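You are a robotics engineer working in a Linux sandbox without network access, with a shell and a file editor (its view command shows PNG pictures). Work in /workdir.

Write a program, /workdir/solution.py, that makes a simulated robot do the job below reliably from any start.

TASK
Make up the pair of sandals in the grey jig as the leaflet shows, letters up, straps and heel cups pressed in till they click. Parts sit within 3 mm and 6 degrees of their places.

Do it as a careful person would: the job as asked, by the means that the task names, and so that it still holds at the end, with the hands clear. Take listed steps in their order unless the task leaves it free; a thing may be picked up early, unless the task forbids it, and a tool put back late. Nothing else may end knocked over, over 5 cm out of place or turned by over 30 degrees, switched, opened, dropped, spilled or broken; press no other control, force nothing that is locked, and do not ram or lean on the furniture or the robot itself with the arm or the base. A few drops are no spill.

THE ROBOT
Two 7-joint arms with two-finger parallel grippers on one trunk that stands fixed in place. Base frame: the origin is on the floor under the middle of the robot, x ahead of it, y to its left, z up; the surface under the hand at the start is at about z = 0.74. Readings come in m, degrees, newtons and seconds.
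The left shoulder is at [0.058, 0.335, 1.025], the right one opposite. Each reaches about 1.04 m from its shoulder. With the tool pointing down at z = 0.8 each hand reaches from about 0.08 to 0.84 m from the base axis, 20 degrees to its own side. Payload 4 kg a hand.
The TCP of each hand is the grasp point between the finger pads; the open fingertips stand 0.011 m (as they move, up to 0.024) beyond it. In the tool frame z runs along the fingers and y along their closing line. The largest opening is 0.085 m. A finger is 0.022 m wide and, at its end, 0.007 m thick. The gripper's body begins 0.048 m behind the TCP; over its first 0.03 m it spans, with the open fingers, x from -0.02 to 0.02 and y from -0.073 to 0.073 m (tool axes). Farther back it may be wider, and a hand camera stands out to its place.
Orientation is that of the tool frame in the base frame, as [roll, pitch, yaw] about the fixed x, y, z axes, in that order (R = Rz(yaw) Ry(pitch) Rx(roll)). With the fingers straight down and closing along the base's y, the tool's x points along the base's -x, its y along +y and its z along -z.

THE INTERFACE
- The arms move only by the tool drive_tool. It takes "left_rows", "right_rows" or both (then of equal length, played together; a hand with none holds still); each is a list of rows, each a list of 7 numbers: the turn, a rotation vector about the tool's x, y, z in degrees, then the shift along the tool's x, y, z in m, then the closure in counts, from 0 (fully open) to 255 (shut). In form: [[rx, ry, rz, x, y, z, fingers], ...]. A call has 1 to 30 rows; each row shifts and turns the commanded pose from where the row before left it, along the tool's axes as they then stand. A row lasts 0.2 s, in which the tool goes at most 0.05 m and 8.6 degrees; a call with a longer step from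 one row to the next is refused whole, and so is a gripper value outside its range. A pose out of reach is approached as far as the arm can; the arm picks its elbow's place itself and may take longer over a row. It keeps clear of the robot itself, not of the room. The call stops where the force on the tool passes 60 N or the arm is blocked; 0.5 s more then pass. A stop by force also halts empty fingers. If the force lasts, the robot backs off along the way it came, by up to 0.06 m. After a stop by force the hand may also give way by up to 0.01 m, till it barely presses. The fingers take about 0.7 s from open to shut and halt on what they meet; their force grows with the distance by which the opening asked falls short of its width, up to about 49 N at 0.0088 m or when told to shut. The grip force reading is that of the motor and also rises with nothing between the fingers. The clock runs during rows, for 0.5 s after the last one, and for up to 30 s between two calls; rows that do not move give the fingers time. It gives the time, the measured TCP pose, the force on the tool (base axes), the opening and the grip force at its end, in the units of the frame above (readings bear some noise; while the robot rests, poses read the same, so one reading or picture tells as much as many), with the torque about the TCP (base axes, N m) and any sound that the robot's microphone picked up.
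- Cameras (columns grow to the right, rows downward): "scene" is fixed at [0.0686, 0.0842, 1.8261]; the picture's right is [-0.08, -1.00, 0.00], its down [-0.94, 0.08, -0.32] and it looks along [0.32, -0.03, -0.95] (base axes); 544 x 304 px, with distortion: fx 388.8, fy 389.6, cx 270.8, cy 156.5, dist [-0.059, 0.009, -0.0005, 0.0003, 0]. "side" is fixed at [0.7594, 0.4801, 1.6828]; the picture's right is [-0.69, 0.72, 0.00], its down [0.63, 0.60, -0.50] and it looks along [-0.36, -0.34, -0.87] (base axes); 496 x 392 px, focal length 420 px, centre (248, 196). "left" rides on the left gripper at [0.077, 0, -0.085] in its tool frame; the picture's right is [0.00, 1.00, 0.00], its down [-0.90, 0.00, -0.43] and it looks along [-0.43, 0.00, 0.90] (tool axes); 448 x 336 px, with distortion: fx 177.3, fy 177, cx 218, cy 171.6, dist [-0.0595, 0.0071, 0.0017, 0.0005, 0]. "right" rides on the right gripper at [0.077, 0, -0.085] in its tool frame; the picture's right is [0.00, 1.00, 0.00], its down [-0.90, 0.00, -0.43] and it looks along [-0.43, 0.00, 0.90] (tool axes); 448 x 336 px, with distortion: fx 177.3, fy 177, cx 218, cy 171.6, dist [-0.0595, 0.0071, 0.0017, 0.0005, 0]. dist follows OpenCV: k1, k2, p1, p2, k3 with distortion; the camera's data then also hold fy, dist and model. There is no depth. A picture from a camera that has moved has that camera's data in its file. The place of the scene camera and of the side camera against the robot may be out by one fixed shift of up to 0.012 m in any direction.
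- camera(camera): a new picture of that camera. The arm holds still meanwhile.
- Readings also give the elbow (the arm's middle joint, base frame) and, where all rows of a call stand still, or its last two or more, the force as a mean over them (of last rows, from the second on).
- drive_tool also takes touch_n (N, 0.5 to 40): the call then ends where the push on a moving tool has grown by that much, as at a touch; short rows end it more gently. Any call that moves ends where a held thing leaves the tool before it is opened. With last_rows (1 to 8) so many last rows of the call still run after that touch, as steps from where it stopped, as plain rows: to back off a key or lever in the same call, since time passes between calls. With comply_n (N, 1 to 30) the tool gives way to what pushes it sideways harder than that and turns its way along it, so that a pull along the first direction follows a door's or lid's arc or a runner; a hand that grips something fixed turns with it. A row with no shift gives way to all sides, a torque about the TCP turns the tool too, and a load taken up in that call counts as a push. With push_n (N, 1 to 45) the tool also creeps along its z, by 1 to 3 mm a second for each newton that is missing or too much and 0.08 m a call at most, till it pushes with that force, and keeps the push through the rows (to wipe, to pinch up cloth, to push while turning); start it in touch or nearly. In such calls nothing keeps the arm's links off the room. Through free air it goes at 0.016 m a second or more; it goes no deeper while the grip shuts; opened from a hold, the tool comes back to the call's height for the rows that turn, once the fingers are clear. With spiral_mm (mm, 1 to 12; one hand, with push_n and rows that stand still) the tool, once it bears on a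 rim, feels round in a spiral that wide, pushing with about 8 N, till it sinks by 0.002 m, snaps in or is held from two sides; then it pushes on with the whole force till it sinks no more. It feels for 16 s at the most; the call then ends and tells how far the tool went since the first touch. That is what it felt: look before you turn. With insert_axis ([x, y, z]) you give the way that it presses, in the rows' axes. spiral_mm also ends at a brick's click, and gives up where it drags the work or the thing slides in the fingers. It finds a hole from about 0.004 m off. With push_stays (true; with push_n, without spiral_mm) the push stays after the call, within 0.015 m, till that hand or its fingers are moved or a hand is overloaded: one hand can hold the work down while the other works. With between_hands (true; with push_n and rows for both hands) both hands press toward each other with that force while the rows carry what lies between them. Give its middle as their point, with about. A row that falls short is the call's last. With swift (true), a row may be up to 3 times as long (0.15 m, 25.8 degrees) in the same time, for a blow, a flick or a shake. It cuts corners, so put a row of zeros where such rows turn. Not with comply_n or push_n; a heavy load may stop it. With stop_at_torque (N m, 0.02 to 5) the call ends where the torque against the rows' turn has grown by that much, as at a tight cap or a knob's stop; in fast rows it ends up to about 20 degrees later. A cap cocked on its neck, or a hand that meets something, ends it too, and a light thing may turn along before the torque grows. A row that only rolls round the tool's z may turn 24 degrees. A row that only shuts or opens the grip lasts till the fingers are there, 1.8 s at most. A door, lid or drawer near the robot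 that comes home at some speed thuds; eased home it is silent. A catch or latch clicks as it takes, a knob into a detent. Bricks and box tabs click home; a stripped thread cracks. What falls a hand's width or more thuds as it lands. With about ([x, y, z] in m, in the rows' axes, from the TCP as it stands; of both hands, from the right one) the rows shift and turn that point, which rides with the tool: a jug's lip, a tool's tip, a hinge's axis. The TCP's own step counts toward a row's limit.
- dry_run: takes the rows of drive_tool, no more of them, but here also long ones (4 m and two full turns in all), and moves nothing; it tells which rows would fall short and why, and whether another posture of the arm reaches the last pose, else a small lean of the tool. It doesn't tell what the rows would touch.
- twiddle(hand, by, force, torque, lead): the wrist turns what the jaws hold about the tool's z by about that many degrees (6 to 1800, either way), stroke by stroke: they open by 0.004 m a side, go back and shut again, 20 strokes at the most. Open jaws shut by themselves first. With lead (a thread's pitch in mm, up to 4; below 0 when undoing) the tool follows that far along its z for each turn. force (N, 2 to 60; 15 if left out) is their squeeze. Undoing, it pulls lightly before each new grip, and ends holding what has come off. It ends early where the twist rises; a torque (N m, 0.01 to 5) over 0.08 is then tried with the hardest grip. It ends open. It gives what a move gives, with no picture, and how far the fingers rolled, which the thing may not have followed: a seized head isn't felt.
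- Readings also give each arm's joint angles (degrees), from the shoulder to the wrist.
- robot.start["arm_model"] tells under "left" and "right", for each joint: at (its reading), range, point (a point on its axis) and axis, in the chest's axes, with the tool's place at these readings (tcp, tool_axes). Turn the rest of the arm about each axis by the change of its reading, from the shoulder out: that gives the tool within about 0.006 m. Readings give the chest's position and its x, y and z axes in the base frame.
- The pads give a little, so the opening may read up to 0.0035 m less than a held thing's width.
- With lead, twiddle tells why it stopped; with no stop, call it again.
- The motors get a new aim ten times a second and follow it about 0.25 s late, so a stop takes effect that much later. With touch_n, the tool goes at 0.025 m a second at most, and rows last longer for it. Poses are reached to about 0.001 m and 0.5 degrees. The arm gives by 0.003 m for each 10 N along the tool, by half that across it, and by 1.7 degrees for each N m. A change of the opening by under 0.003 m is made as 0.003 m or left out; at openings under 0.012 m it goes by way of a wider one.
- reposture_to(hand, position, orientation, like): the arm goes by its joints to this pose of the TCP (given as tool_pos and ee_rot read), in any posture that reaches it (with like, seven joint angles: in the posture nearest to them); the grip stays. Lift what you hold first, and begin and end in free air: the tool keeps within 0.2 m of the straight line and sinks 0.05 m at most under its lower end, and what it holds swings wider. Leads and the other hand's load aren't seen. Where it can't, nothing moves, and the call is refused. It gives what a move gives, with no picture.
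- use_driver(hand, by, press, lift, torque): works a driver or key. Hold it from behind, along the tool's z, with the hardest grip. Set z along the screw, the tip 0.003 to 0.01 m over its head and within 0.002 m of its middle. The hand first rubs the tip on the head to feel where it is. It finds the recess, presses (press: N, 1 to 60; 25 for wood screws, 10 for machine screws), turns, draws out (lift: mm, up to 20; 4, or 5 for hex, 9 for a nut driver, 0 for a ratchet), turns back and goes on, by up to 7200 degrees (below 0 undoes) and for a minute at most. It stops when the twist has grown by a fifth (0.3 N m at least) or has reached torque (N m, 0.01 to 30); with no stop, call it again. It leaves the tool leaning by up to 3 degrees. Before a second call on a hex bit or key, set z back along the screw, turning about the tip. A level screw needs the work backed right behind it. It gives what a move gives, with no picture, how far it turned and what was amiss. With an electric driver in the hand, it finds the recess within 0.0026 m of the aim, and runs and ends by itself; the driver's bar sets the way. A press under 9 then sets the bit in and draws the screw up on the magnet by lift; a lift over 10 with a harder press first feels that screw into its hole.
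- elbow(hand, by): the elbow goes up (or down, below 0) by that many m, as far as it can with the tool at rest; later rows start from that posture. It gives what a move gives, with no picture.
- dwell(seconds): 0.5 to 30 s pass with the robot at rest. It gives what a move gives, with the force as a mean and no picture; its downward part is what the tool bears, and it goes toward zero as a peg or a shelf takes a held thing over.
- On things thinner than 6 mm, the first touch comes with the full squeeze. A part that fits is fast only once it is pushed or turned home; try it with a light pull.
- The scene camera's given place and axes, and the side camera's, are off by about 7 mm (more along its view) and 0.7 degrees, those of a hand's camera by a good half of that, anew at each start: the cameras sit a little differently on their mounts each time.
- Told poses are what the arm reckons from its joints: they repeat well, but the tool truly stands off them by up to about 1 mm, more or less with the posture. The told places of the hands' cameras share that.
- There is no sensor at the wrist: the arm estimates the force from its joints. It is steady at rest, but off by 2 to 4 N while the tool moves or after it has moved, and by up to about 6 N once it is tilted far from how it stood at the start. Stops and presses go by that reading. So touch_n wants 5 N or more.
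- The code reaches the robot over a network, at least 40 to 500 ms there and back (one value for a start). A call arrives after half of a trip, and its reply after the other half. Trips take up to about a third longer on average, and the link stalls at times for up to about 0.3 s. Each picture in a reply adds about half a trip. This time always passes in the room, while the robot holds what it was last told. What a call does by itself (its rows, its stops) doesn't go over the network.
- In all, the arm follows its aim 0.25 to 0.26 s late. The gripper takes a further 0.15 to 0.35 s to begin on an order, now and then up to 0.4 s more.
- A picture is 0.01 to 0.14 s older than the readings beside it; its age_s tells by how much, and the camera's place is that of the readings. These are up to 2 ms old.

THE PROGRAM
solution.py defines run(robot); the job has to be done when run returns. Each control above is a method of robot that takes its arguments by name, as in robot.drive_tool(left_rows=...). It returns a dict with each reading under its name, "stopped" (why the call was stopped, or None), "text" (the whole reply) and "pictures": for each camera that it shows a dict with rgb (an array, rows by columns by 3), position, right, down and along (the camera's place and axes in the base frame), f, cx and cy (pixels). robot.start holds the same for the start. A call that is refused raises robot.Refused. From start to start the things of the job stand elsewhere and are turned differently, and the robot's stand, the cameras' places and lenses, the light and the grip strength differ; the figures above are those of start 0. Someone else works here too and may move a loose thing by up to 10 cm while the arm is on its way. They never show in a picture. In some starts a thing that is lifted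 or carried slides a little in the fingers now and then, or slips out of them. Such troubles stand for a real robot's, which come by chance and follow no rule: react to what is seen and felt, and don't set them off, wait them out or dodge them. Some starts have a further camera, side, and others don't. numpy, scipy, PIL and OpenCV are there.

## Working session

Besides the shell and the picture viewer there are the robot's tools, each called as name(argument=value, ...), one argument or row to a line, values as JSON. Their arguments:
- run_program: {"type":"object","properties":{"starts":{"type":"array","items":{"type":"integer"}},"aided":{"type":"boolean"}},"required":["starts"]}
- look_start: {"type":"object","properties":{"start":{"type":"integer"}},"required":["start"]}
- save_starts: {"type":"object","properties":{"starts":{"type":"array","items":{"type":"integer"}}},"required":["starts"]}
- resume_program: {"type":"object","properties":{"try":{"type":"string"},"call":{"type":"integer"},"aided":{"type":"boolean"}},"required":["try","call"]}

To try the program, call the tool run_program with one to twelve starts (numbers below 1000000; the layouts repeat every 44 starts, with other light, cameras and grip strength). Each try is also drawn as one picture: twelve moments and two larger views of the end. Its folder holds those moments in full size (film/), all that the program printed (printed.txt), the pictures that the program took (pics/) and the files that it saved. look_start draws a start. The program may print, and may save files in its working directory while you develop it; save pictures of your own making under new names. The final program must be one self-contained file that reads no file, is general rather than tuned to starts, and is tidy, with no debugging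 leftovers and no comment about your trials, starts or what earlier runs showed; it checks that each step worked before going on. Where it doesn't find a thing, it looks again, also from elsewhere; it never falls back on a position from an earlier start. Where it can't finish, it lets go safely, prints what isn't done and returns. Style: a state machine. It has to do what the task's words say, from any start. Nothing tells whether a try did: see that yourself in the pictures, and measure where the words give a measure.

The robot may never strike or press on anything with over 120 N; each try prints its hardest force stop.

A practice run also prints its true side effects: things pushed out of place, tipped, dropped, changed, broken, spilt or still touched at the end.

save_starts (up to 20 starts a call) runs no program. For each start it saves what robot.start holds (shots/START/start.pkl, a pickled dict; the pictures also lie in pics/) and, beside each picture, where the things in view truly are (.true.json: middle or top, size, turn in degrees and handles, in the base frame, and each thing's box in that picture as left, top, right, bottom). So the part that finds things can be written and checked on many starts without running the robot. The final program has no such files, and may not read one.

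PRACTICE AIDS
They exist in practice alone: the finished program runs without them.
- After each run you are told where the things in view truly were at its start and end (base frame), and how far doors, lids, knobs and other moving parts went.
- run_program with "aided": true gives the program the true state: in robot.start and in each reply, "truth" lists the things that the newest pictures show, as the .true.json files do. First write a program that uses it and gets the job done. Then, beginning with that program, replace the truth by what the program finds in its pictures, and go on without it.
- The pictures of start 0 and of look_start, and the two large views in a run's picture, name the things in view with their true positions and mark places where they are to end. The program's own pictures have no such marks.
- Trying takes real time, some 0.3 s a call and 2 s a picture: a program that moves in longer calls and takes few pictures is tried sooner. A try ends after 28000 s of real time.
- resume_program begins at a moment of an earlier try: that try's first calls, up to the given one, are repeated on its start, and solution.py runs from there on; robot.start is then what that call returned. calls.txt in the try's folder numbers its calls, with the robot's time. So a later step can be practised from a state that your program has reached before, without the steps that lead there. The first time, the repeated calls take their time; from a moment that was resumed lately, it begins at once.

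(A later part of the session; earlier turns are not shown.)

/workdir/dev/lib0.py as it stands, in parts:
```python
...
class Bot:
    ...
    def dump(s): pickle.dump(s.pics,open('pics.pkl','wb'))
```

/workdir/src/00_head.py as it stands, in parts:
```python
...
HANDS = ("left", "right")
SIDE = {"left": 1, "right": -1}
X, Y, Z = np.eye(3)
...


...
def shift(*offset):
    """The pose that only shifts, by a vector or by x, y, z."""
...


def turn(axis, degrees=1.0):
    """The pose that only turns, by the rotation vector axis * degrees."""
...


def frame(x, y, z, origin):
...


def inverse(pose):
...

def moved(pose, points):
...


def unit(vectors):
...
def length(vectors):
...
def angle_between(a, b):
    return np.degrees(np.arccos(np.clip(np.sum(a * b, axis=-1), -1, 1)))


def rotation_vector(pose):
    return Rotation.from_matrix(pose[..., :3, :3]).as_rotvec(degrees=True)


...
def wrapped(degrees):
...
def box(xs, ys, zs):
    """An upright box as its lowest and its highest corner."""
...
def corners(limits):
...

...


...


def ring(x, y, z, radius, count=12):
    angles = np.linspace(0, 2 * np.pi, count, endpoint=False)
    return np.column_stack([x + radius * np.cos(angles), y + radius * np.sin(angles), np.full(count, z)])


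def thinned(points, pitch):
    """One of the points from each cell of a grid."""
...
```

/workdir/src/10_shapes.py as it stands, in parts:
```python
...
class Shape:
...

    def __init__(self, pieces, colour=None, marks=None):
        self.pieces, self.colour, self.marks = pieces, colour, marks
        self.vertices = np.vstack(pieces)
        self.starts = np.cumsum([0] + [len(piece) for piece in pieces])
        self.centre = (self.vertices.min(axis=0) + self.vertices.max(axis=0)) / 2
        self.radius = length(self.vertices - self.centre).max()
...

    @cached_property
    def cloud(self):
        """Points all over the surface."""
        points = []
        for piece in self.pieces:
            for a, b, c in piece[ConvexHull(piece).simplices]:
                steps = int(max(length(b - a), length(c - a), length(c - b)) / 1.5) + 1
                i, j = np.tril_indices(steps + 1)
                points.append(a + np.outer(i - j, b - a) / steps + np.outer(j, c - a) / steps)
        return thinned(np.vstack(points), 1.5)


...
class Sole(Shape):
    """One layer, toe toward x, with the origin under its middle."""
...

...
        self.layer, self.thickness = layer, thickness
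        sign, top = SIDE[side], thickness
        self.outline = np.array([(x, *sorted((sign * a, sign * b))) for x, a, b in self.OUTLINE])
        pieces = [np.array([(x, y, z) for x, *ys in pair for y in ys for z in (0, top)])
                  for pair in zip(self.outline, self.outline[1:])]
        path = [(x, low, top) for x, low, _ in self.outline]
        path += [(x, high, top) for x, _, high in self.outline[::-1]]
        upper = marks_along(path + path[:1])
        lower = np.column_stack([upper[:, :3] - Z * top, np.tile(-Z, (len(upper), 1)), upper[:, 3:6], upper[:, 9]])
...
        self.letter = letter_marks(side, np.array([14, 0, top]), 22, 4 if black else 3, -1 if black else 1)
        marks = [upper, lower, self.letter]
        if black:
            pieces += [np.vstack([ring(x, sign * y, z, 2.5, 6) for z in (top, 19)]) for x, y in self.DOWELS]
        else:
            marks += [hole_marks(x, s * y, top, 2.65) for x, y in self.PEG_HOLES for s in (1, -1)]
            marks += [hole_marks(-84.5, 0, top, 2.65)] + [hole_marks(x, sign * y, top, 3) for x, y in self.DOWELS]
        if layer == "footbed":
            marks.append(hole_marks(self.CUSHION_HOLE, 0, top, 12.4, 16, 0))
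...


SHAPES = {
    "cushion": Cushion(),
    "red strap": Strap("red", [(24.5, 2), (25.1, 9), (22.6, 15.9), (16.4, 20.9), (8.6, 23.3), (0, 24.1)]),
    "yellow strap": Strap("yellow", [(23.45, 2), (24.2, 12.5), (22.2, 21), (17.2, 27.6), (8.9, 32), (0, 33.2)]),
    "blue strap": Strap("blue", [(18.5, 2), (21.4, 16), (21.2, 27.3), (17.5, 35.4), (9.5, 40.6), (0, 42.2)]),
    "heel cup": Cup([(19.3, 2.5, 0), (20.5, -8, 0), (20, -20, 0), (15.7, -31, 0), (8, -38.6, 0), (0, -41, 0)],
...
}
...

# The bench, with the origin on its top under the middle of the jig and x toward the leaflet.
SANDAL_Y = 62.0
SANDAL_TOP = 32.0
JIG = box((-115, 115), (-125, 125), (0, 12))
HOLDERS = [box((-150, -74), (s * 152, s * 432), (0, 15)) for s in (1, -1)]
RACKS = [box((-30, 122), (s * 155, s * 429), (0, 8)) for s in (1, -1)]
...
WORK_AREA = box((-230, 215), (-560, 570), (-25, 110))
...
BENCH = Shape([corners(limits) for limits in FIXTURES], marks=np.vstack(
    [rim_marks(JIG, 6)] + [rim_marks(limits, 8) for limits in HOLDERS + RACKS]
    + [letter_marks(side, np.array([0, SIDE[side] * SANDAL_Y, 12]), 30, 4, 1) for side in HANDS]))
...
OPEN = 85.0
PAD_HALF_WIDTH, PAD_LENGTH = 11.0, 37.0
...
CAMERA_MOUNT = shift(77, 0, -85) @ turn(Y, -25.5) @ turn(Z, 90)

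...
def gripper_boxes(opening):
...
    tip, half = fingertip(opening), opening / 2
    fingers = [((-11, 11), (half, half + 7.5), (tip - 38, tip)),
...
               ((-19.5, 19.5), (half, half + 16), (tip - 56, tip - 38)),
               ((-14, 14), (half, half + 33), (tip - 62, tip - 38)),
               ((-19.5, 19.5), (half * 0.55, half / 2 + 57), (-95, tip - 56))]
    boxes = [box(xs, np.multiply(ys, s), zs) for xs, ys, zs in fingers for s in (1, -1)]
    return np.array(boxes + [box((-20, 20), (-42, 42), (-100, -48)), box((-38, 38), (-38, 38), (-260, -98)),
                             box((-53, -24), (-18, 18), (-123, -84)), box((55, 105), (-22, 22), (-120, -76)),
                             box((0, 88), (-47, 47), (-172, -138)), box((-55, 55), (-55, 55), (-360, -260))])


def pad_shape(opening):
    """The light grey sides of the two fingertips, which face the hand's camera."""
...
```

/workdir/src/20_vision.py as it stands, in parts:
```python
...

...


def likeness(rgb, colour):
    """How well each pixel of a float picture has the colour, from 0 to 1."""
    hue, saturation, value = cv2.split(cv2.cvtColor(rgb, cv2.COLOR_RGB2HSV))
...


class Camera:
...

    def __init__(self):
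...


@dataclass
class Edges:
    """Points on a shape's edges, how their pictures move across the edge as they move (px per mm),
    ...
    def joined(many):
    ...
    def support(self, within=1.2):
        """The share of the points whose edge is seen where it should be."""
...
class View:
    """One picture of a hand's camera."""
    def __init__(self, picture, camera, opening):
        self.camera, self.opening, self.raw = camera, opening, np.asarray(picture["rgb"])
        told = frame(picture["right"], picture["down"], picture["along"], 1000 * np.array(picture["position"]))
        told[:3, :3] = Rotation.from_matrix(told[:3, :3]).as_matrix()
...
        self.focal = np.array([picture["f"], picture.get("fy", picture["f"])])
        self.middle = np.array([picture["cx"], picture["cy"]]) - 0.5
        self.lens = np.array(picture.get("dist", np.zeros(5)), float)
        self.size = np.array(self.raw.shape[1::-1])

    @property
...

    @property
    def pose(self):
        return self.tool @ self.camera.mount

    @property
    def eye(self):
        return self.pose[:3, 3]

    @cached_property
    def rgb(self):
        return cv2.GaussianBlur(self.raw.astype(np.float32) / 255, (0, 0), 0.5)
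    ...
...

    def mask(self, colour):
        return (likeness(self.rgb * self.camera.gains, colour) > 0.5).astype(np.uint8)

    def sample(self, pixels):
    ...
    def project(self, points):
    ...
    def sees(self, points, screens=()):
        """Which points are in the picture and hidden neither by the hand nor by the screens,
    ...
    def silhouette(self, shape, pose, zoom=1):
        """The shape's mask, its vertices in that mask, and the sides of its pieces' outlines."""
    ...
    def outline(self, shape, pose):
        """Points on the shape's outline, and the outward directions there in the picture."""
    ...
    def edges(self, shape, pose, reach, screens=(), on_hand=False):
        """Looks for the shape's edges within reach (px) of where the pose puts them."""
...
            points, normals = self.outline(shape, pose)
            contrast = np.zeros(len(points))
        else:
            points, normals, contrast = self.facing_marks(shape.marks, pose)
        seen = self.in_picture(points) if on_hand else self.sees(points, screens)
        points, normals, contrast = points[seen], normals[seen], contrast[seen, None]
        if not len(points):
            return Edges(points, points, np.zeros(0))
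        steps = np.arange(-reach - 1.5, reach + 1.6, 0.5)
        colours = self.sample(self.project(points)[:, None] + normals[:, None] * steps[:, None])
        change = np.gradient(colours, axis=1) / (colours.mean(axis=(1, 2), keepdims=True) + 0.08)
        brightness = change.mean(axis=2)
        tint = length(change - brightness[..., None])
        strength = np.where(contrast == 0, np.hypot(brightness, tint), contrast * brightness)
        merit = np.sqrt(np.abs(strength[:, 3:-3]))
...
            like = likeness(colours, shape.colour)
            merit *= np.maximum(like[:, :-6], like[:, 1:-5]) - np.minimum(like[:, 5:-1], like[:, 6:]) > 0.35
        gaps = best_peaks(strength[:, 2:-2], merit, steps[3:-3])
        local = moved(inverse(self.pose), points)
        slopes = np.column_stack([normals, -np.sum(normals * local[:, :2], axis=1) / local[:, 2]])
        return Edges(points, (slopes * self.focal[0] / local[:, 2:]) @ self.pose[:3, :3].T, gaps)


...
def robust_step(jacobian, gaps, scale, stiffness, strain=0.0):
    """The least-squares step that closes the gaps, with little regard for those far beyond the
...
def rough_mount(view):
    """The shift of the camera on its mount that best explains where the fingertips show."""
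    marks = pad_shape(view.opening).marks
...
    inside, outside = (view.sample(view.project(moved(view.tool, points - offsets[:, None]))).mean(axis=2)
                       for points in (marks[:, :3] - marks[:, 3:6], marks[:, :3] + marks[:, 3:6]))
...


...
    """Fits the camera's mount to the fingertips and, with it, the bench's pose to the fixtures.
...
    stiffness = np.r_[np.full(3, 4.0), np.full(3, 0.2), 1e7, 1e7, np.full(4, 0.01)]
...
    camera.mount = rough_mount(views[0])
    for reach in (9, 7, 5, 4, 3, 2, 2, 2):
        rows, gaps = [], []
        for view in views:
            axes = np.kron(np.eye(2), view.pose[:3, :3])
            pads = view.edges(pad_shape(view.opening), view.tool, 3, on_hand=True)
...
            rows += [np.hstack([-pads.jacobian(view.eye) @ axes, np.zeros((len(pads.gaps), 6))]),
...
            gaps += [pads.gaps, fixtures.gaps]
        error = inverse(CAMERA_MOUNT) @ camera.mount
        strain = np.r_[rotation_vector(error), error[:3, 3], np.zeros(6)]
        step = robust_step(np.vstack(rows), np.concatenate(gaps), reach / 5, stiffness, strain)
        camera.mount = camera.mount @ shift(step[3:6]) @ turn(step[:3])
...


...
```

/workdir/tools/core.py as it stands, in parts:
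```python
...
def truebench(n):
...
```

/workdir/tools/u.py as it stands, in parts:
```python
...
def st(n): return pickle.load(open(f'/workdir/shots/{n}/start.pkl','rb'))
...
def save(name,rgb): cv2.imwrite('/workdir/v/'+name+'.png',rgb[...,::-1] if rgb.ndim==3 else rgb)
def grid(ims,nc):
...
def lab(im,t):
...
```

```bash
cd /workdir; python3 - <<'EOF'
s=open('src/20_vision.py').read()
a=s.index('# Hue (rising'); b=s.index('@dataclass\nclass Edges')
s=s[:a]+'''# Each colour's hue, saturation and brightness: where the likeness rises from and to, and falls from and to.
ANY, LIT = (-900, -800, 800, 900), (0.05, 0.12, 8, 9)
COLOURS = {"red": ((-25, -12, 10, 20), (0.25, 0.55, 2, 3), LIT),
           "orange": ((12, 18, 27, 31), (0.54, 0.68, 2, 3), LIT),
           "yellow": ((31, 39, 54, 66), (0.42, 0.66, 2, 3), LIT),
           "green": ((85, 120, 160, 180), (0.22, 0.44, 2, 3), LIT),
           "blue": ((195, 208, 235, 250), (0.34, 0.56, 2, 3), LIT),
           "black": (ANY, (-2, -1, 0.2, 0.4), (-2, -1, 0.2, 0.45)),
           "white": (ANY, (-2, -1, 0.15, 0.3), (0.3, 0.8, 8, 9)),
           "cork": ((23, 29, 36, 42), (0.35, 0.5, 2, 3), LIT),
           "grey": (ANY, (-2, -1, 0.14, 0.28), (0.15, 0.3, 8, 9)),
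           "tan": ((26, 34, 55, 70), (0.12, 0.25, 0.5, 0.6), LIT),
           "slate": ((180, 198, 220, 240), (0.12, 0.25, 2, 3), LIT)}
JIG_COLOUR = np.array([0.537, 0.569, 0.543])


def likeness(rgb, colour):
    """How well each pixel of a float picture has the colour, from 0 to 1."""
    hue, saturation, value = cv2.split(cv2.cvtColor(rgb, cv2.COLOR_RGB2HSV))
    channels = (hue + 60) % 360 - 60, saturation, value
    return np.minimum.reduce([np.interp(channel, knots, (0, 1, 1, 0))
                              for channel, knots in zip(channels, COLOURS[colour])])


class Camera:
    """What has been learnt about one hand's camera: its true mount, its colour balance and where
    it sees the bench. Every other pose is given in the bench's frame."""

    def __init__(self):
        self.mount, self.gains, self.bench = CAMERA_MOUNT, np.ones(3, np.float32), shift(AHEAD)


'''+s[b:]
s=s.replace('''        self.tool = told @ inverse(CAMERA_MOUNT)
''','''        self.tool_in_base = told @ inverse(CAMERA_MOUNT)
''')
s=s.replace('''    @property
    def pose(self):
        return self.tool @''','''    @property
    def tool(self):
        return inverse(self.camera.bench) @ self.tool_in_base

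    @property
    def pose(self):
        return self.tool @''')
s=s.replace('''    def mask(self, colour):''','''    @cached_property
    def past_hand(self):
        """A mask of the pixels that surely show something else than the hand."""
        hand = Shape([corners(limits) for limits in gripper_boxes(self.opening)[:FRONT_BOXES]])
        return 1 - cv2.dilate(self.silhouette(hand, self.tool)[0], np.ones((13, 13), np.uint8))

    def mask(self, colour):''')
s=s.replace('gripper_boxes(self.opening)[:11]','gripper_boxes(self.opening)[:FRONT_BOXES]')
s=s.replace('''        if shape.colour:
            points, normals = self.outline''','''        if shape.marks is None:
            points, normals = self.outline''').replace('''        if shape.colour:
            like''','''        if shape.marks is None:
            like''')
a=s.index('def calibrate')
s=s[:a]+'''def calibrate(camera, views, screens=()):
    """Fits the camera's mount to the fingertips and, with it, the bench's pose to the fixtures.
    Gives the share of the fixtures' edges that are then seen in their places."""
    stiffness = np.r_[np.full(3, 4.0), np.full(3, 0.2), 1e7, 1e7, np.full(4, 0.01)]
    camera.mount = CAMERA_MOUNT
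    camera.mount = rough_mount(views[0])
    for reach in (9, 7, 5, 4, 3, 2, 2, 2):
        rows, gaps = [], []
        for view in views:
            axes = np.kron(np.eye(2), view.pose[:3, :3])
            pads = view.edges(pad_shape(view.opening), view.tool, 3, on_hand=True)
            fixtures = view.edges(BENCH, ORIGIN, reach, screens)
            rows += [np.hstack([-pads.jacobian(view.eye) @ axes, np.zeros((len(pads.gaps), 6))]),
                     np.hstack([-fixtures.jacobian(view.eye) @ axes, fixtures.jacobian(0)])]
            gaps += [pads.gaps, fixtures.gaps]
        error = inverse(CAMERA_MOUNT) @ camera.mount
        strain = np.r_[rotation_vector(error), error[:3, 3], np.zeros(6)]
        step = robust_step(np.vstack(rows), np.concatenate(gaps), reach / 5, stiffness, strain)
        camera.mount = camera.mount @ shift(step[3:6]) @ turn(step[:3])
        camera.bench = camera.bench @ shift(step[9:]) @ turn(step[6:9])
    return Edges.joined([view.edges(BENCH, ORIGIN, 2, screens) for view in views]).support()


def balance_colours(camera, views):
    """Sets the camera's gains so that the jig shows in its own grey."""
    points = lattice(box((-100, 100), (-110, 110), (12, 12)), 12)
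    colours = np.vstack([view.sample(view.project(points)[None])[0][view.sees(points)] for view in views])
    camera.gains = (camera.gains * JIG_COLOUR / np.median(colours, axis=0)).astype(np.float32)


'''
s=s.replace("offsets = np.array(list(itertools.product(np.arange(-8, 8.1, 0.8), repeat=3)))","offsets = lattice(box((-9, 9), (-9, 9), (-12, 12)), 0.9)")
open('src/20_vision.py','w').write(s)

s=open('src/00_head.py').read()
s=s.replace("X, Y, Z = np.eye(3)\n","X, Y, Z = np.eye(3)\nORIGIN = np.eye(4)\nAHEAD = np.array([530.0, 0.0, 740.0])  # the work surface in front of the robot, in its base frame\n")
s=s.replace('''def ring(''','''def lattice(limits, pitch):
    """Points that fill a box, about a pitch apart."""
    axes = [np.linspace(low, high, int(np.ceil((high - low) / pitch)) + 1) for low, high in limits.T]
    return np.stack(np.meshgrid(*axes, indexing="ij"), axis=-1).reshape(-1, 3)


def within(limits, points):
    return np.all((points > limits[0]) & (points < limits[1]), axis=-1)


def ring(''')
s=s.replace('''    return np.asarray(points) @ pose[:3, :3].T + pose[:3, 3]
''','''    """The points as a pose, or each of an array of poses, puts them."""
    origin = pose[:3, 3] if pose.ndim == 2 else pose[:, None, :3, 3]
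    return np.asarray(points) @ np.swapaxes(pose[..., :3, :3], -1, -2) + origin
''')
s=s.replace("np.clip(np.dot(a, b), -1, 1)","np.clip(np.sum(a * b, axis=-1), -1, 1)")
s=s.replace("Rotation.from_matrix(pose[:3, :3]).as_rotvec","Rotation.from_matrix(pose[..., :3, :3]).as_rotvec")
open('src/00_head.py','w').write(s)

s=open('src/10_shapes.py').read()
s=s.replace('''    """A rigid thing: convex pieces, and either the colour that shows its outline or edge marks."""''','''    """A rigid thing of convex pieces. It is fitted by its edge marks or else by its colour's outline."""''')
s=s.replace('''        self.radius = length(self.vertices - self.centre).max()
''','''        self.radius = length(self.vertices - self.centre).max()
        self.boxes = np.array([(piece.min(axis=0), piece.max(axis=0)) for piece in pieces])
''')
s=s.replace("def __init__(self, side, layer, thickness):","def __init__(self, side, layer, thickness, colour):")
s=s.replace('black = layer == "outsole"','black = colour == "black"')
s=s.replace("super().__init__(pieces, marks=np.vstack(marks))","super().__init__(pieces, colour, np.vstack(marks))")
a=s.index('LAYERS = {'); b=s.index('\n# The bench, with')
s=s[:a]+'''LAYERS = {"outsole": (6, "black"), "midsole": (6, "white"), "footbed": (8, "cork")}
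SHAPES.update({f"{side} {layer}": Sole(side, layer, *LAYERS[layer]) for layer in LAYERS for side in HANDS})
'''+s[b:]
s=s.replace('''               ((-8, 8), (half, half + 13), (tip - 38, tip - 5)),''','''               ((-8, 8), (half, half + 10.5), (tip - 38, tip - 3)),
               ((-8, 8), (half, half + 13), (tip - 38, tip - 8)),''')
s=s.replace('the first four are the fingertips','the first six are the fingertips')
s=s.replace("PAD_HALF_WIDTH, PAD_LENGTH = 11.0, 37.0\n","PAD_HALF_WIDTH, PAD_LENGTH = 11.0, 37.0\nTIP_BOXES, FRONT_BOXES = 6, 13\n")
s=s.replace('''"""The boxes that make up the hand; the first six are the fingertips."""''','''"""The boxes that make up the hand: first the fingertips, then the rest of what its camera sees."""''')
open('src/10_shapes.py','w').write(s)
EOF
cat > src/30_find.py <<'EOF'
# ---------------------------------------------------------------- finding things

class TopView:
    """The pictures laid onto a level plane, each spot from the one that sees it most steeply."""

    def __init__(self, views, limits, height, pitch):
        self.corner, self.pitch = np.r_[limits[0, :2], height], pitch
        cells = np.indices(((limits[1] - limits[0])[:2] / pitch).astype(int)).transpose(1, 2, 0)
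        points = self.corner + np.insert(cells * pitch, 2, 0, axis=-1)
        self.rgb, steepest = np.zeros(points.shape, np.float32), np.zeros(points.shape[:2])
        for view in views:
            pixels = view.project(points).astype(np.float32)
            steep = unit(view.eye - points)[..., 2] * cv2.remap(view.past_hand, pixels, None, cv2.INTER_NEAREST)
            better = steep > np.maximum(steepest, 0.4)
            self.rgb[better], steepest[better] = view.sample(pixels)[better], steep[better]
        self.seen = steepest > 0

    def matches(self, patches, headings, count):
        """The poses at which patches, each a colour with convex pieces, stand out best."""
        half = int(max(length(piece).max() for _, pieces in patches for piece in pieces) / self.pitch) + 4
        scores = np.zeros((len(headings), *self.seen.shape), np.float32)
        for colour, pieces in patches:
            like = np.where(self.seen, likeness(self.rgb, colour), 0.2).astype(np.float32)
            for score, heading in zip(scores, headings):
                inside = np.zeros((2 * half + 1,) * 2, np.float32)
                for piece in pieces:
                    cells = np.round(moved(turn(Z, heading), piece)[:, 1::-1] / self.pitch + half)
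                    cv2.fillConvexPoly(inside, cv2.convexHull(cells.astype(np.int32)), 1)
                border = cv2.dilate(inside, np.ones((7, 7), np.uint8)) - inside
                score += cv2.filter2D(like, -1, inside / inside.sum() - border / border.sum(),
                                      borderType=cv2.BORDER_CONSTANT)
        best, poses = scores.max(axis=0), []
        while len(poses) < count and best.max() > 0.15:
            i, j = np.unravel_index(best.argmax(), best.shape)
            poses.append(shift(self.corner + (i * self.pitch, j * self.pitch, 0))
                         @ turn(Z, headings[scores[:, i, j].argmax()]))
            cv2.circle(best, (int(j), int(i)), int(60 / self.pitch), 0, -1)
        return poses


def guess_bench(views):
    """Where the jig, the holders and the racks show together, or None."""
    patches = [(colour, [corners(limits) for limits in boxes])
               for colour, boxes in (("grey", [JIG]), ("tan", HOLDERS), ("slate", RACKS))]
    top_view = TopView(views, box((-400, 400), (-750, 750), (0, 0)), 12, 5)
    return next(iter(top_view.matches(patches, np.arange(-45, 46, 1.5), 1)), None)


def views_of(point, views, count=4):
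    """The nearest views that show the point."""
    around = point + ring(0, 0, 0, 20, 6)
    showing = [view for view in views if view.sees(around).mean() > 0.8]
    return sorted(showing, key=lambda view: length(view.eye - point))[:count]


def blobs(view, colour):
    """The patches of a colour over the work area: their pixels, their places and their areas."""
    mask = view.mask(colour)
    count, labels = cv2.connectedComponents(cv2.dilate(mask, np.ones((3, 3), np.uint8)))
    pixels, labels = np.argwhere(mask)[:, ::-1], labels[mask > 0]
    for label in np.flatnonzero(np.bincount(labels, minlength=count) >= 12):
        own = pixels[labels == label]
        ray = view.rays((own.min(axis=0) + own.max(axis=0)) / 2)
        distance = (view.eye[2] - 18) / max(-ray[2], 0.1)
        place = view.eye + ray * distance
        if within(WORK_AREA, place):
            yield own, place, len(own) * (distance / view.focal[0]) ** 2 * (ray @ view.pose[:3, 2]) ** 3


def guess_poses(shape, place, sightings, count=6):
    """Poses that bring the shape's body onto patches of pixels, each given with its view. From
    many starting turns, its points and the patches' rays are drawn to their nearest partners."""
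    body = thinned(shape.cloud, shape.radius / 5.5) - shape.centre
    body = body[np.linspace(0, len(body) - 1, 70).astype(int)]
    turns = Rotation.random(160, random_state=0).as_matrix()
    centres = np.tile(place, (len(turns), 1))
    sightings = [(view, view.rays(pixels[np.linspace(0, len(pixels) - 1, 70).astype(int)]))
                 for view, pixels in sightings]
    for scale, stiffness in ((30, 1e6), (15, 300), (10, 30), (8, 30), (6, 30), (5, 30), (4, 30), (3, 30), (3, 30)):
        arms = body @ turns.transpose(0, 2, 1)
        normal, pull, costs = np.diag([stiffness] * 3 + [0.3] * 3), 0, 0
        for view, rays in sightings:
            closeness = unit(arms + centres[:, None] - view.eye) @ rays.T
            paired_arms = np.hstack([arms, np.take_along_axis(arms, closeness.argmax(axis=1)[..., None], axis=1)])
            paired_rays = np.hstack([rays[closeness.argmax(axis=2)], np.broadcast_to(rays, (len(turns), 70, 3))])
            offsets = paired_arms + centres[:, None] - view.eye
            misses = length(np.cross(offsets, paired_rays))
            costs = costs + np.log1p((misses / scale) ** 2).mean(axis=1)
            across = unit(np.cross(paired_rays, view.pose[:3, 0]))
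            for direction in (across, np.cross(paired_rays, across)):
                jacobian = np.concatenate([np.cross(paired_arms, direction), direction], axis=2)
                weighted = (jacobian / (1 + (misses[..., None] / scale) ** 2)).transpose(0, 2, 1)
                normal = normal + weighted @ jacobian
                pull = pull - weighted @ np.sum(offsets * direction, axis=2, keepdims=True)
        steps = 1.4 * np.linalg.solve(normal, pull)[..., 0]
        turns, centres = Rotation.from_rotvec(steps[:, :3]).as_matrix() @ turns, centres + steps[:, 3:]
    poses = []
    for index in np.argsort(costs):
        pose = frame(*turns[index].T, centres[index]) @ shift(-shape.centre)
        if len(poses) < count and all(shape.difference(pose, other)[1] > 20 for other in poses):
            poses.append(pose)
    return poses


EOF
cat > src/50_arm.py <<'EOF'
# ---------------------------------------------------------------- the arms

SHOULDER = np.array([58.0, 335.0, 1025.0])
UPPER_ARM, FOREARM, WRIST_TO_TOOL = 421.0, 314.0, 309.0
DOWN = turn(X, 180)  # fingers down, the camera on the far side


def swing_and_heading(pose):
    """A tool's turn, split into the swing of its fingers from straight down and its heading."""
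    swing = unit(np.cross(-Z, pose[:3, 2])) * angle_between(-Z, pose[:3, 2])
    level = turn(-swing) @ pose
    return swing, np.degrees(np.arctan2(level[1, 0], level[0, 0]))


def sweep(start, end, long_way):
    """Tool poses on the straight line to the end; the heading goes the short or the long way round."""
    (swing, heading), (end_swing, end_heading) = swing_and_heading(start), swing_and_heading(end)
    change = wrapped(end_heading - heading)
    change -= long_way * np.copysign(360, change)
    count = int(max(abs(change), length(end_swing - swing)) / 36) + 1
    return [shift(start[:3, 3] + share * (end - start)[:3, 3]) @ turn(swing + share * (end_swing - swing))
            @ turn(Z, heading + share * change) @ DOWN for share in np.arange(1, count + 1) / count]


def in_steps(start, poses, stride, degrees):
    """The way through the poses, cut into steps no longer than these."""
    steps = []
    for end in poses:
        way, rotation = (end - start)[:3, 3], rotation_vector(inverse(start) @ end)
        count = int(max(length(way) / stride, length(rotation) / degrees)) + 1
        steps += [shift(share * way) @ start @ turn(share * rotation) for share in np.arange(1, count + 1) / count]
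        start = end
    return steps


class Arm:
    """One arm with its gripper and camera."""

    def __init__(self, robot, hand):
        self.robot, self.hand, self.camera = robot, hand, Camera()
        self.shoulder = SHOULDER * (1, SIDE[hand], 1)
        self.asked_opening, self.bias = OPEN, np.zeros(3)
        self.note(robot.start)

    def note(self, reply):
        self.reply = reply
        self.position = 1000 * np.array(reply[f"{self.hand}_tool_pos"])
        axes = Rotation.from_euler("xyz", reply[f"{self.hand}_ee_rot"], degrees=True).as_matrix()
        self.tool_in_base = frame(*axes.T, self.position + self.bias)
        self.opening = 1000 * reply[f"{self.hand}_width"]

    @property
    def pose(self):
        return inverse(self.camera.bench) @ self.tool_in_base

    def look(self):
        view = View(self.robot.camera(camera=self.hand)["pictures"][self.hand], self.camera, self.opening)
        self.tool_in_base = view.tool_in_base
        self.bias = view.tool_in_base[:3, 3] - self.position
        return view

    def posture(self, tools):
        """For tool poses, with the elbow up and a little out: how far the wrist is from the
        shoulder, how far it is bent and how far the hand is twisted."""
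        tools = self.camera.bench @ tools
        way = tools[..., :3, 3] - WRIST_TO_TOOL * tools[..., :3, 2] - self.shoulder
        span, along = length(way)[..., None], unit(way)
        level = unit(np.cross(Z, along))
        elbow_side = unit(np.cross(along, level) + 0.6 * SIDE[self.hand] * level)
        cosine = np.clip((span ** 2 + FOREARM ** 2 - UPPER_ARM ** 2) / (2 * span * FOREARM), -1, 1)
        forearm = cosine * along - np.sqrt(1 - cosine ** 2) * elbow_side
        x, y, z = np.moveaxis(np.sum(tools[..., :3, :3] * forearm[..., None], axis=-2), -1, 0)
        return span[..., 0], np.degrees(np.arccos(np.clip(z, -1, 1))), np.degrees(np.arctan2(y, x))

    def strain(self, tools):
        """How awkward tool poses are: 0 for easy ones, infinite for those out of reach."""
        span, bend, twist = self.posture(tools)
        strain = (np.interp(span, (250, 320, 670, 722), (1, 0, 0, 1)) + np.interp(bend, (95, 115), (0, 1))
                  + np.interp(np.abs(twist), (0, 140, 180), (0, 0.1, 0.5)))
        return np.where((span > 250) & (span < 722) & (bend < 115), strain, np.inf)

    def rows(self, poses):
        closure = 255 * (1 - self.asked_opening / OPEN)
        steps = [inverse(a) @ b for a, b in zip([self.pose, *poses], poses)]
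        return [np.r_[rotation_vector(step), step[:3, 3] / 1000, closure].tolist() for step in steps]

    def can_follow(self, poses):
        try:
            return "every row is in reach" in self.robot.dry_run(**{f"{self.hand}_rows": self.rows(poses)})["text"]
        except self.robot.Refused:
            return False

    def drive(self, rows, **options):
        for first in range(0, len(rows), 30):
            self.note(self.robot.drive_tool(**{f"{self.hand}_rows": rows[first:first + 30]}, **options))
            if self.reply["stopped"]:
                return False
        return True

    def follow(self, poses, stride=45, **options):
        """Moves the tool through the poses; tells whether it went all the way unstopped."""
        return self.drive(self.rows(in_steps(self.pose, poses, stride, 8)), **options)

    def stay(self, rows, **options):
        return self.drive([[0] * 6 + [255 * (1 - self.asked_opening / OPEN)]] * rows, **options)

    def grip(self, opening):
        self.asked_opening = float(opening)
        self.stay(2)


EOF
cat > dev/e5.py <<'EOF'
import pickle
def run(robot):
    arms={h:Arm(robot,h) for h in HANDS}; out=[]
    raw=robot.camera
    class R:
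        Refused=robot.Refused; drive_tool=staticmethod(robot.drive_tool); dry_run=staticmethod(robot.dry_run)
        @staticmethod
        def camera(camera):
            r=raw(camera=camera); out.append((camera,dict(r['pictures'][camera]),arms[camera].opening)); return r
    for a in arms.values(): a.robot=R
    vs=[View(robot.start['pictures'][h],a.camera,a.opening) for h,a in arms.items()]
    g=guess_bench(vs)
    for a in arms.values(): a.camera.bench=a.camera.bench@g
    print(a.camera.bench[:3,3])
    def rest(a):
        s=SIDE[a.hand]
        a.note(robot.reposture_to(hand=a.hand,position=[0.36,s*0.45,1.05],orientation=[180,0,0],like=[-30,20,-40,100,20,60,0]))
        print(a.hand,a.reply['time'],a.reply[a.hand+'_joint angles'],a.reply['stopped'])
    for a in arms.values(): rest(a)
    for h,a in arms.items():
        s=SIDE[h]; home=a.pose
        for x,y in ((-147,430),(-147,250),(-147,70),(33,70),(33,250),(33,430)):
            p=shift(x,s*y,145)@DOWN
            while a.posture(p)[0]>705: p=shift(-5,0,0)@p
            a.follow([p]); a.look()
        a.follow([home])
    pickle.dump(out,open('pics.pkl','wb'))
EOF
cd tools; cat > t5.py <<'EOF'
from core import *
ims=[]
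for n in range(44):
    d=st(n); t=time.time(); cams={h:Camera() for h in HANDS}; vs=[View(d['pictures'][h],cams[h],85) for h in HANDS]
    g=guess_bench(vs); print(n,(shift(AHEAD)@g-truebench(n))[:3,3],rotation_vector(g)[2].round(1),round(time.time()-t,1),end=' | ')
    if n%8==0: ims.append((TopView(vs, box((-400, 400), (-750, 750), (0, 0)), 12, 3).rgb[::-1,::-1].clip(0,1)*255).astype(np.uint8))
save('a',grid(ims,3))
EOF
python3 t5.py
```

```text
0 [ 0.  5. 12.] 0.0 0.8 | 1 [ 0.  0. 12.] 0.0 0.8 | 2 [ 0.  0. 12.] 0.0 0.9 | 3 [ 0. -5. 12.] -1.5 0.8 | 4 [ 0. -5. 12.] 0.0 0.8 | 5 [ 0.  0. 12.] 0.0 0.9 | 6 [ 0.  0. 12.] 0.0 0.8 | 7 [-5. -0. 12.] 0.0 0.8 | 8 [ 0.  0. 12.] 0.0 0.8 | 9 [ 0. -0. 12.] 0.0 0.7 | 10 [ 5.  5. 12.] 0.0 0.7 | 11 [ 0.  5. 12.] 0.0 0.8 | 12 [ 0. -0. 12.] 0.0 0.8 | 13 [ 0. -0. 12.] 1.5 0.7 | 14 [ 0.  5. 12.] 0.0 0.8 | 15 [ 0.  5. 12.] 0.0 0.8 | 16 [ 0. -0. 12.] 0.0 0.7 | 17 [ 0.  0. 12.] 0.0 0.8 | 18 [ 0.  5. 12.] 0.0 0.8 | 19 [ 0. -5. 12.] -1.5 0.8 | 20 [ 0.  0. 12.] 0.0 0.8 | 21 [ 0. -0. 12.] 0.0 0.8 | 22 [ 5.  0. 12.] -1.5 0.7 | 23 [ 0. -5. 12.] 0.0 0.8 | 24 [ 0.  0. 12.] 0.0 0.9 | 25 [ 0.  0. 12.] 0.0 0.7 | 26 [ 0.  0. 12.] 0.0 0.8 | 27 [ 0.  0. 12.] 0.0 0.8 | 28 [ 5.  0. 12.] 0.0 0.8 | 29 [ 0.  0. 12.] 0.0 0.7 | 30 [-5. -5. 12.] 0.0 0.8 | 31 [-5.  0. 12.] 0.0 0.8 | 32 [ 0. -5. 12.] 0.0 0.8 | 33 [-5.  5. 12.] 0.0 0.8 | 34 [ 0.  0. 12.] 0.0 0.8 | 35 [ 0.  0. 12.] 0.0 0.8 | 36 [ 0. 10. 12.] 0.0 0.8 | 37 [ 0.  0. 12.] 0.0 0.7 | 38 [ 0.  0. 12.] 0.0 0.8 | 39 [ 5. -5. 12.] 0.0 0.8 | 40 [ 0. -0. 12.] 0.0 0.8 | 41 [-5.  5. 12.] 0.0 0.8 | 42 [ 5.  5. 12.] 0.0 0.7 | 43 [ 0.  0. 12.] 0.0 0.7 | 
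```

View /workdir/v/a.png

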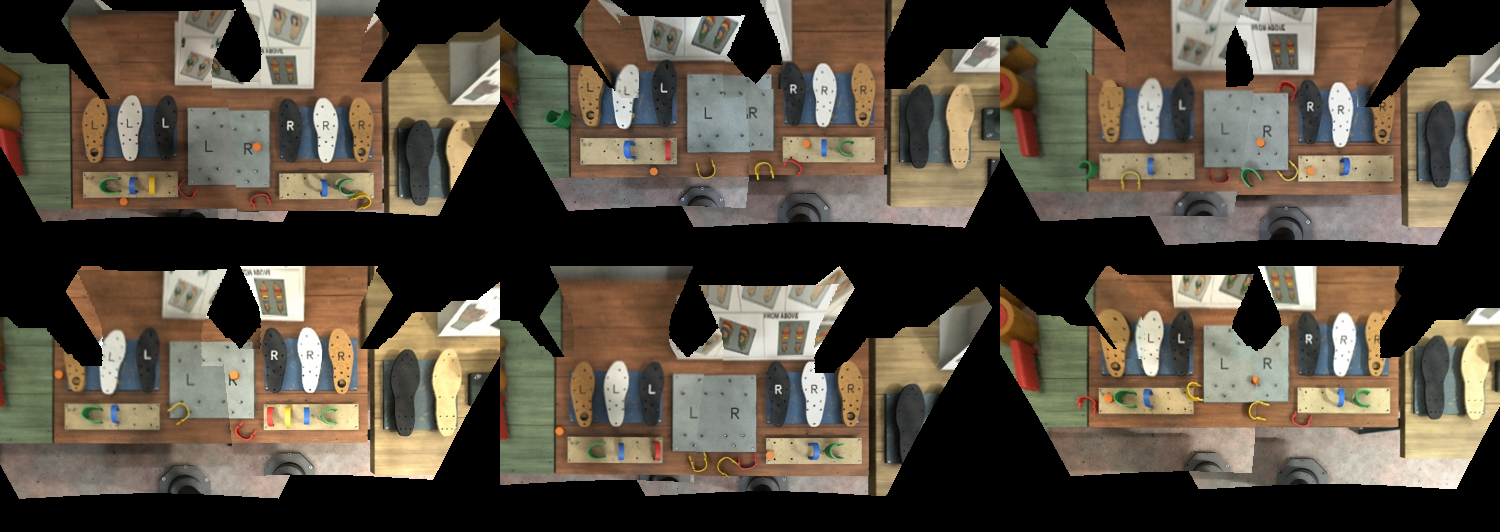

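```bash
cd /workdir; python3 - <<'EOF'
s=open('src/30_find.py').read()
s=s.replace('''    return next(iter(top_view.matches(patches, np.arange(-45, 46, 1.5), 1)), None)''','''    poses = top_view.matches(patches, np.arange(-45, 46, 1.5), 1)
    return poses[0] @ shift(0, 0, -12) if poses else None''')
open('src/30_find.py','w').write(s)
EOF
cat src/*.py dev/e5.py > solution.py; cd tools; cat > t5.py <<'EOF'
from core import *
ims=[]
for n in range(44):
    d=st(n); c=Camera(); c.bench=truebench(n); v=View(d['pictures']['scene'],c,85); v.past_hand=np.ones(v.raw.shape[:2],np.uint8)
    im=(TopView([v], box((-300, 450), (-750, 750), (0, 0)), 0, 5).rgb.clip(0,1)*255).astype(np.uint8); im[95,::3]=(255,0,0); im[23,::3]=(255,0,0)
    ims.append(lab(im[::-1,::-1],n))
save('a',grid(ims,6))
EOF
python3 t5.py
```

```text
(no output)
```

View /workdir/v/a.png

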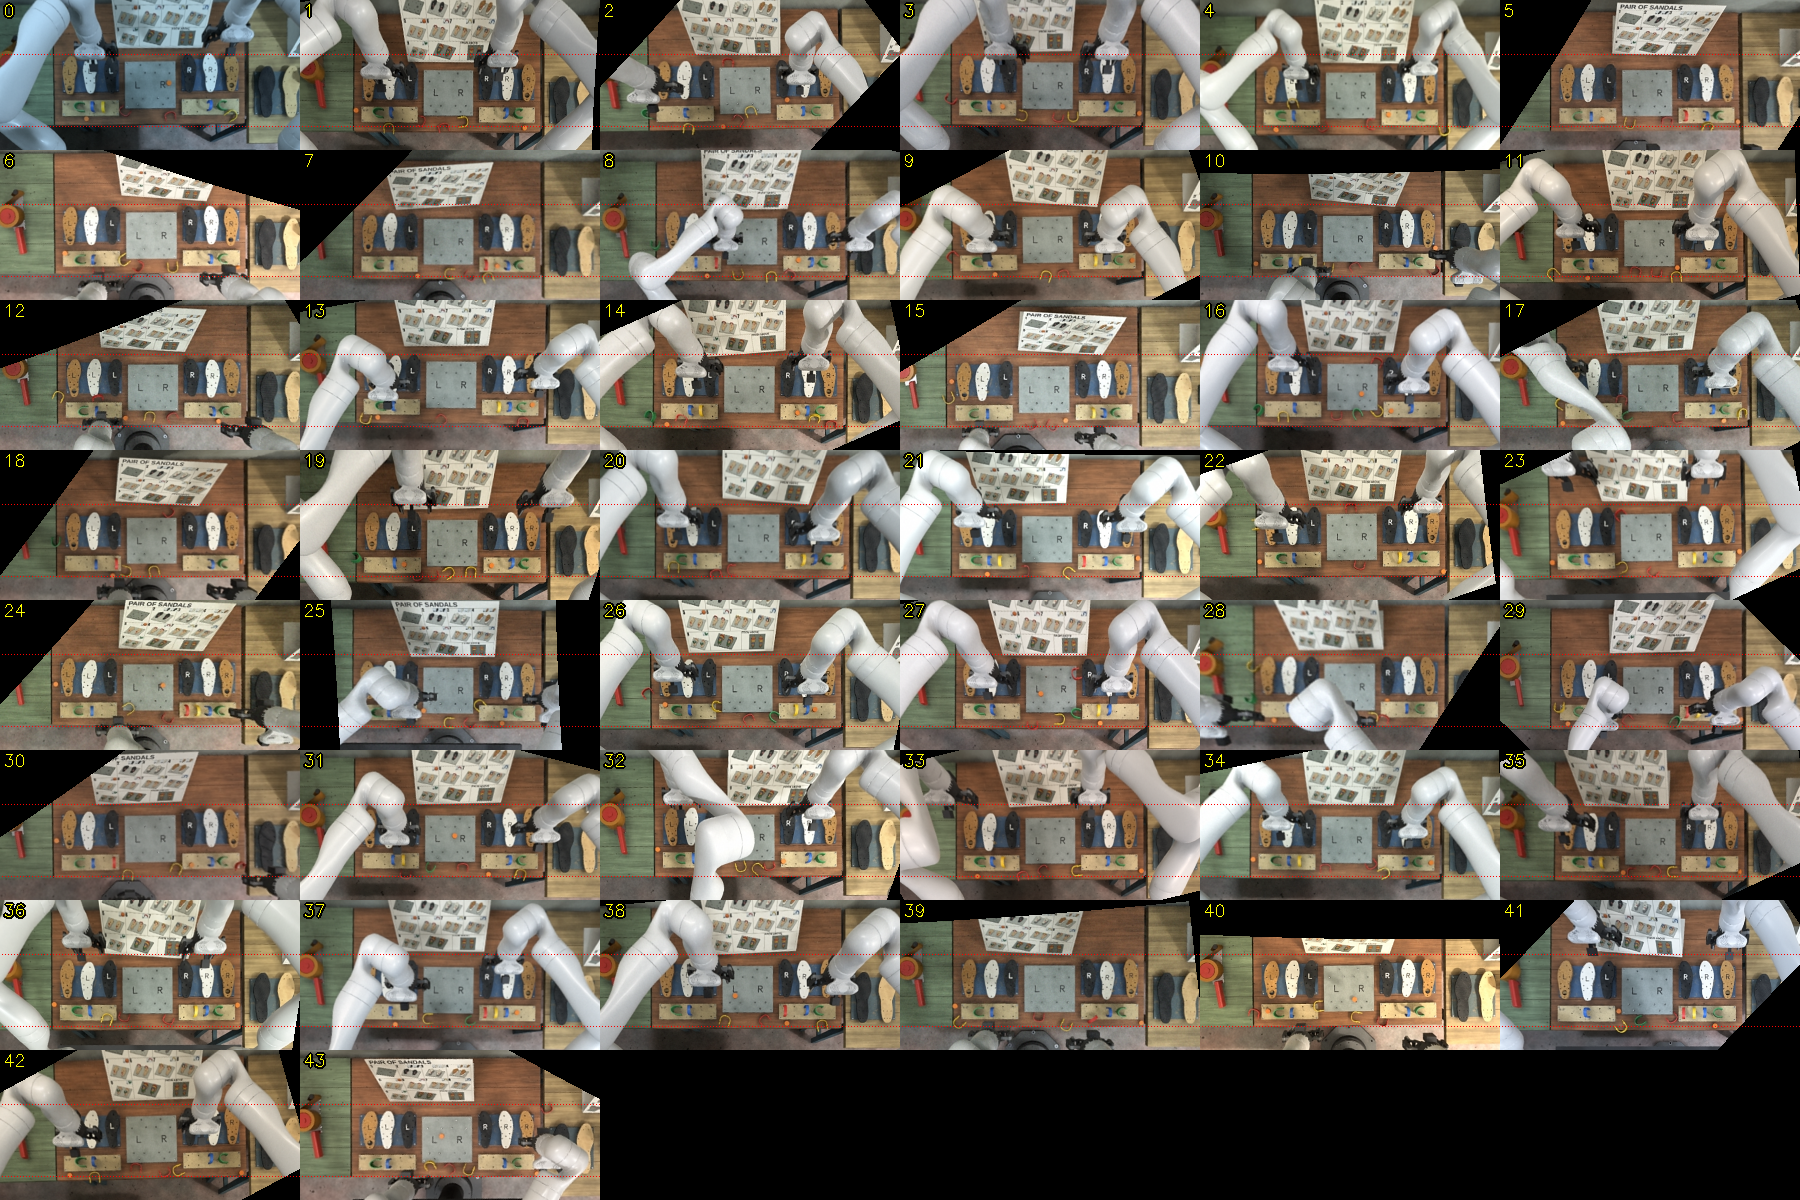

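run_program(
  starts=[32],
)

```text
start 32: the program ran to its end; ended at 50 s after 28 calls; force stops 0; side effects: none; picture: runs/009_start32/film.png
truly, at the start (base frame, m): left sandal outsole middle [0.535, 0.3, 0.77], turned 0.0 degrees; left sandal midsole middle [0.535, 0.402, 0.763], turned 0.0 degrees; left sandal footbed middle [0.532, 0.497, 0.764], turned 3.0 degrees; orange heel cushion middle [0.428, 0.573, 0.745], turned -38.0 degrees; right sandal outsole middle [0.535, -0.08, 0.77], turned 0.0 degrees; right sandal midsole middle [0.535, -0.182, 0.763], turned 0.0 degrees; right sandal footbed middle [0.535, -0.284, 0.764], turned 0.0 degrees; orange heel cushion middle [0.361, -0.056, 0.76], turned -84.0 degrees; red strap middle [0.373, 0.289, 0.766], turned -90.0 degrees; yellow strap middle [0.339, 0.155, 0.75], turned 174.0 degrees; blue strap middle [0.373, 0.388, 0.775], turned -90.0 degrees; green heel cup middle [0.373, 0.455, 0.768], turned -90.0 degrees; red strap middle [0.341, 0.011, 0.747], turned -6.0 degrees; yellow strap middle [0.328, 0.072, 0.747], turned -154.0 degrees; blue strap middle [0.373, -0.172, 0.775], turned -90.0 degrees; green heel cup middle [0.373, -0.235, 0.768], turned -90.0 degrees
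truly, at the end (base frame, m): left sandal outsole middle [0.535, 0.3, 0.77], turned 0.0 degrees; left sandal midsole middle [0.535, 0.402, 0.763], turned 0.0 degrees; left sandal footbed middle [0.532, 0.497, 0.764], turned 3.0 degrees; orange heel cushion middle [0.428, 0.573, 0.745], turned -38.0 degrees; right sandal outsole middle [0.535, -0.08, 0.77], turned 0.0 degrees; right sandal midsole middle [0.535, -0.182, 0.763], turned 0.0 degrees; right sandal footbed middle [0.535, -0.284, 0.764], turned 0.0 degrees; orange heel cushion middle [0.361, -0.056, 0.76], turned -84.0 degrees; red strap middle [0.373, 0.289, 0.766], turned -90.0 degrees; yellow strap middle [0.339, 0.155, 0.75], turned 174.0 degrees; blue strap middle [0.373, 0.388, 0.775], turned -90.0 degrees; green heel cup middle [0.373, 0.455, 0.768], turned -90.0 degrees; red strap middle [0.341, 0.011, 0.747], turned -6.0 degrees; yellow strap middle [0.328, 0.072, 0.747], turned -154.0 degrees; blue strap middle [0.373, -0.172, 0.775], turned -90.0 degrees; green heel cup middle [0.373, -0.235, 0.768], turned -90.0 degrees
[485. 105. 740.]
left 10.3 [-45.0, 3.8, -24.3, 102.4, 1.5, 74.1, 20.1] None
right 17.3 [-41.3, 3.6, -20.3, 102.4, 1.1, 74.3, 20.9] None
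```

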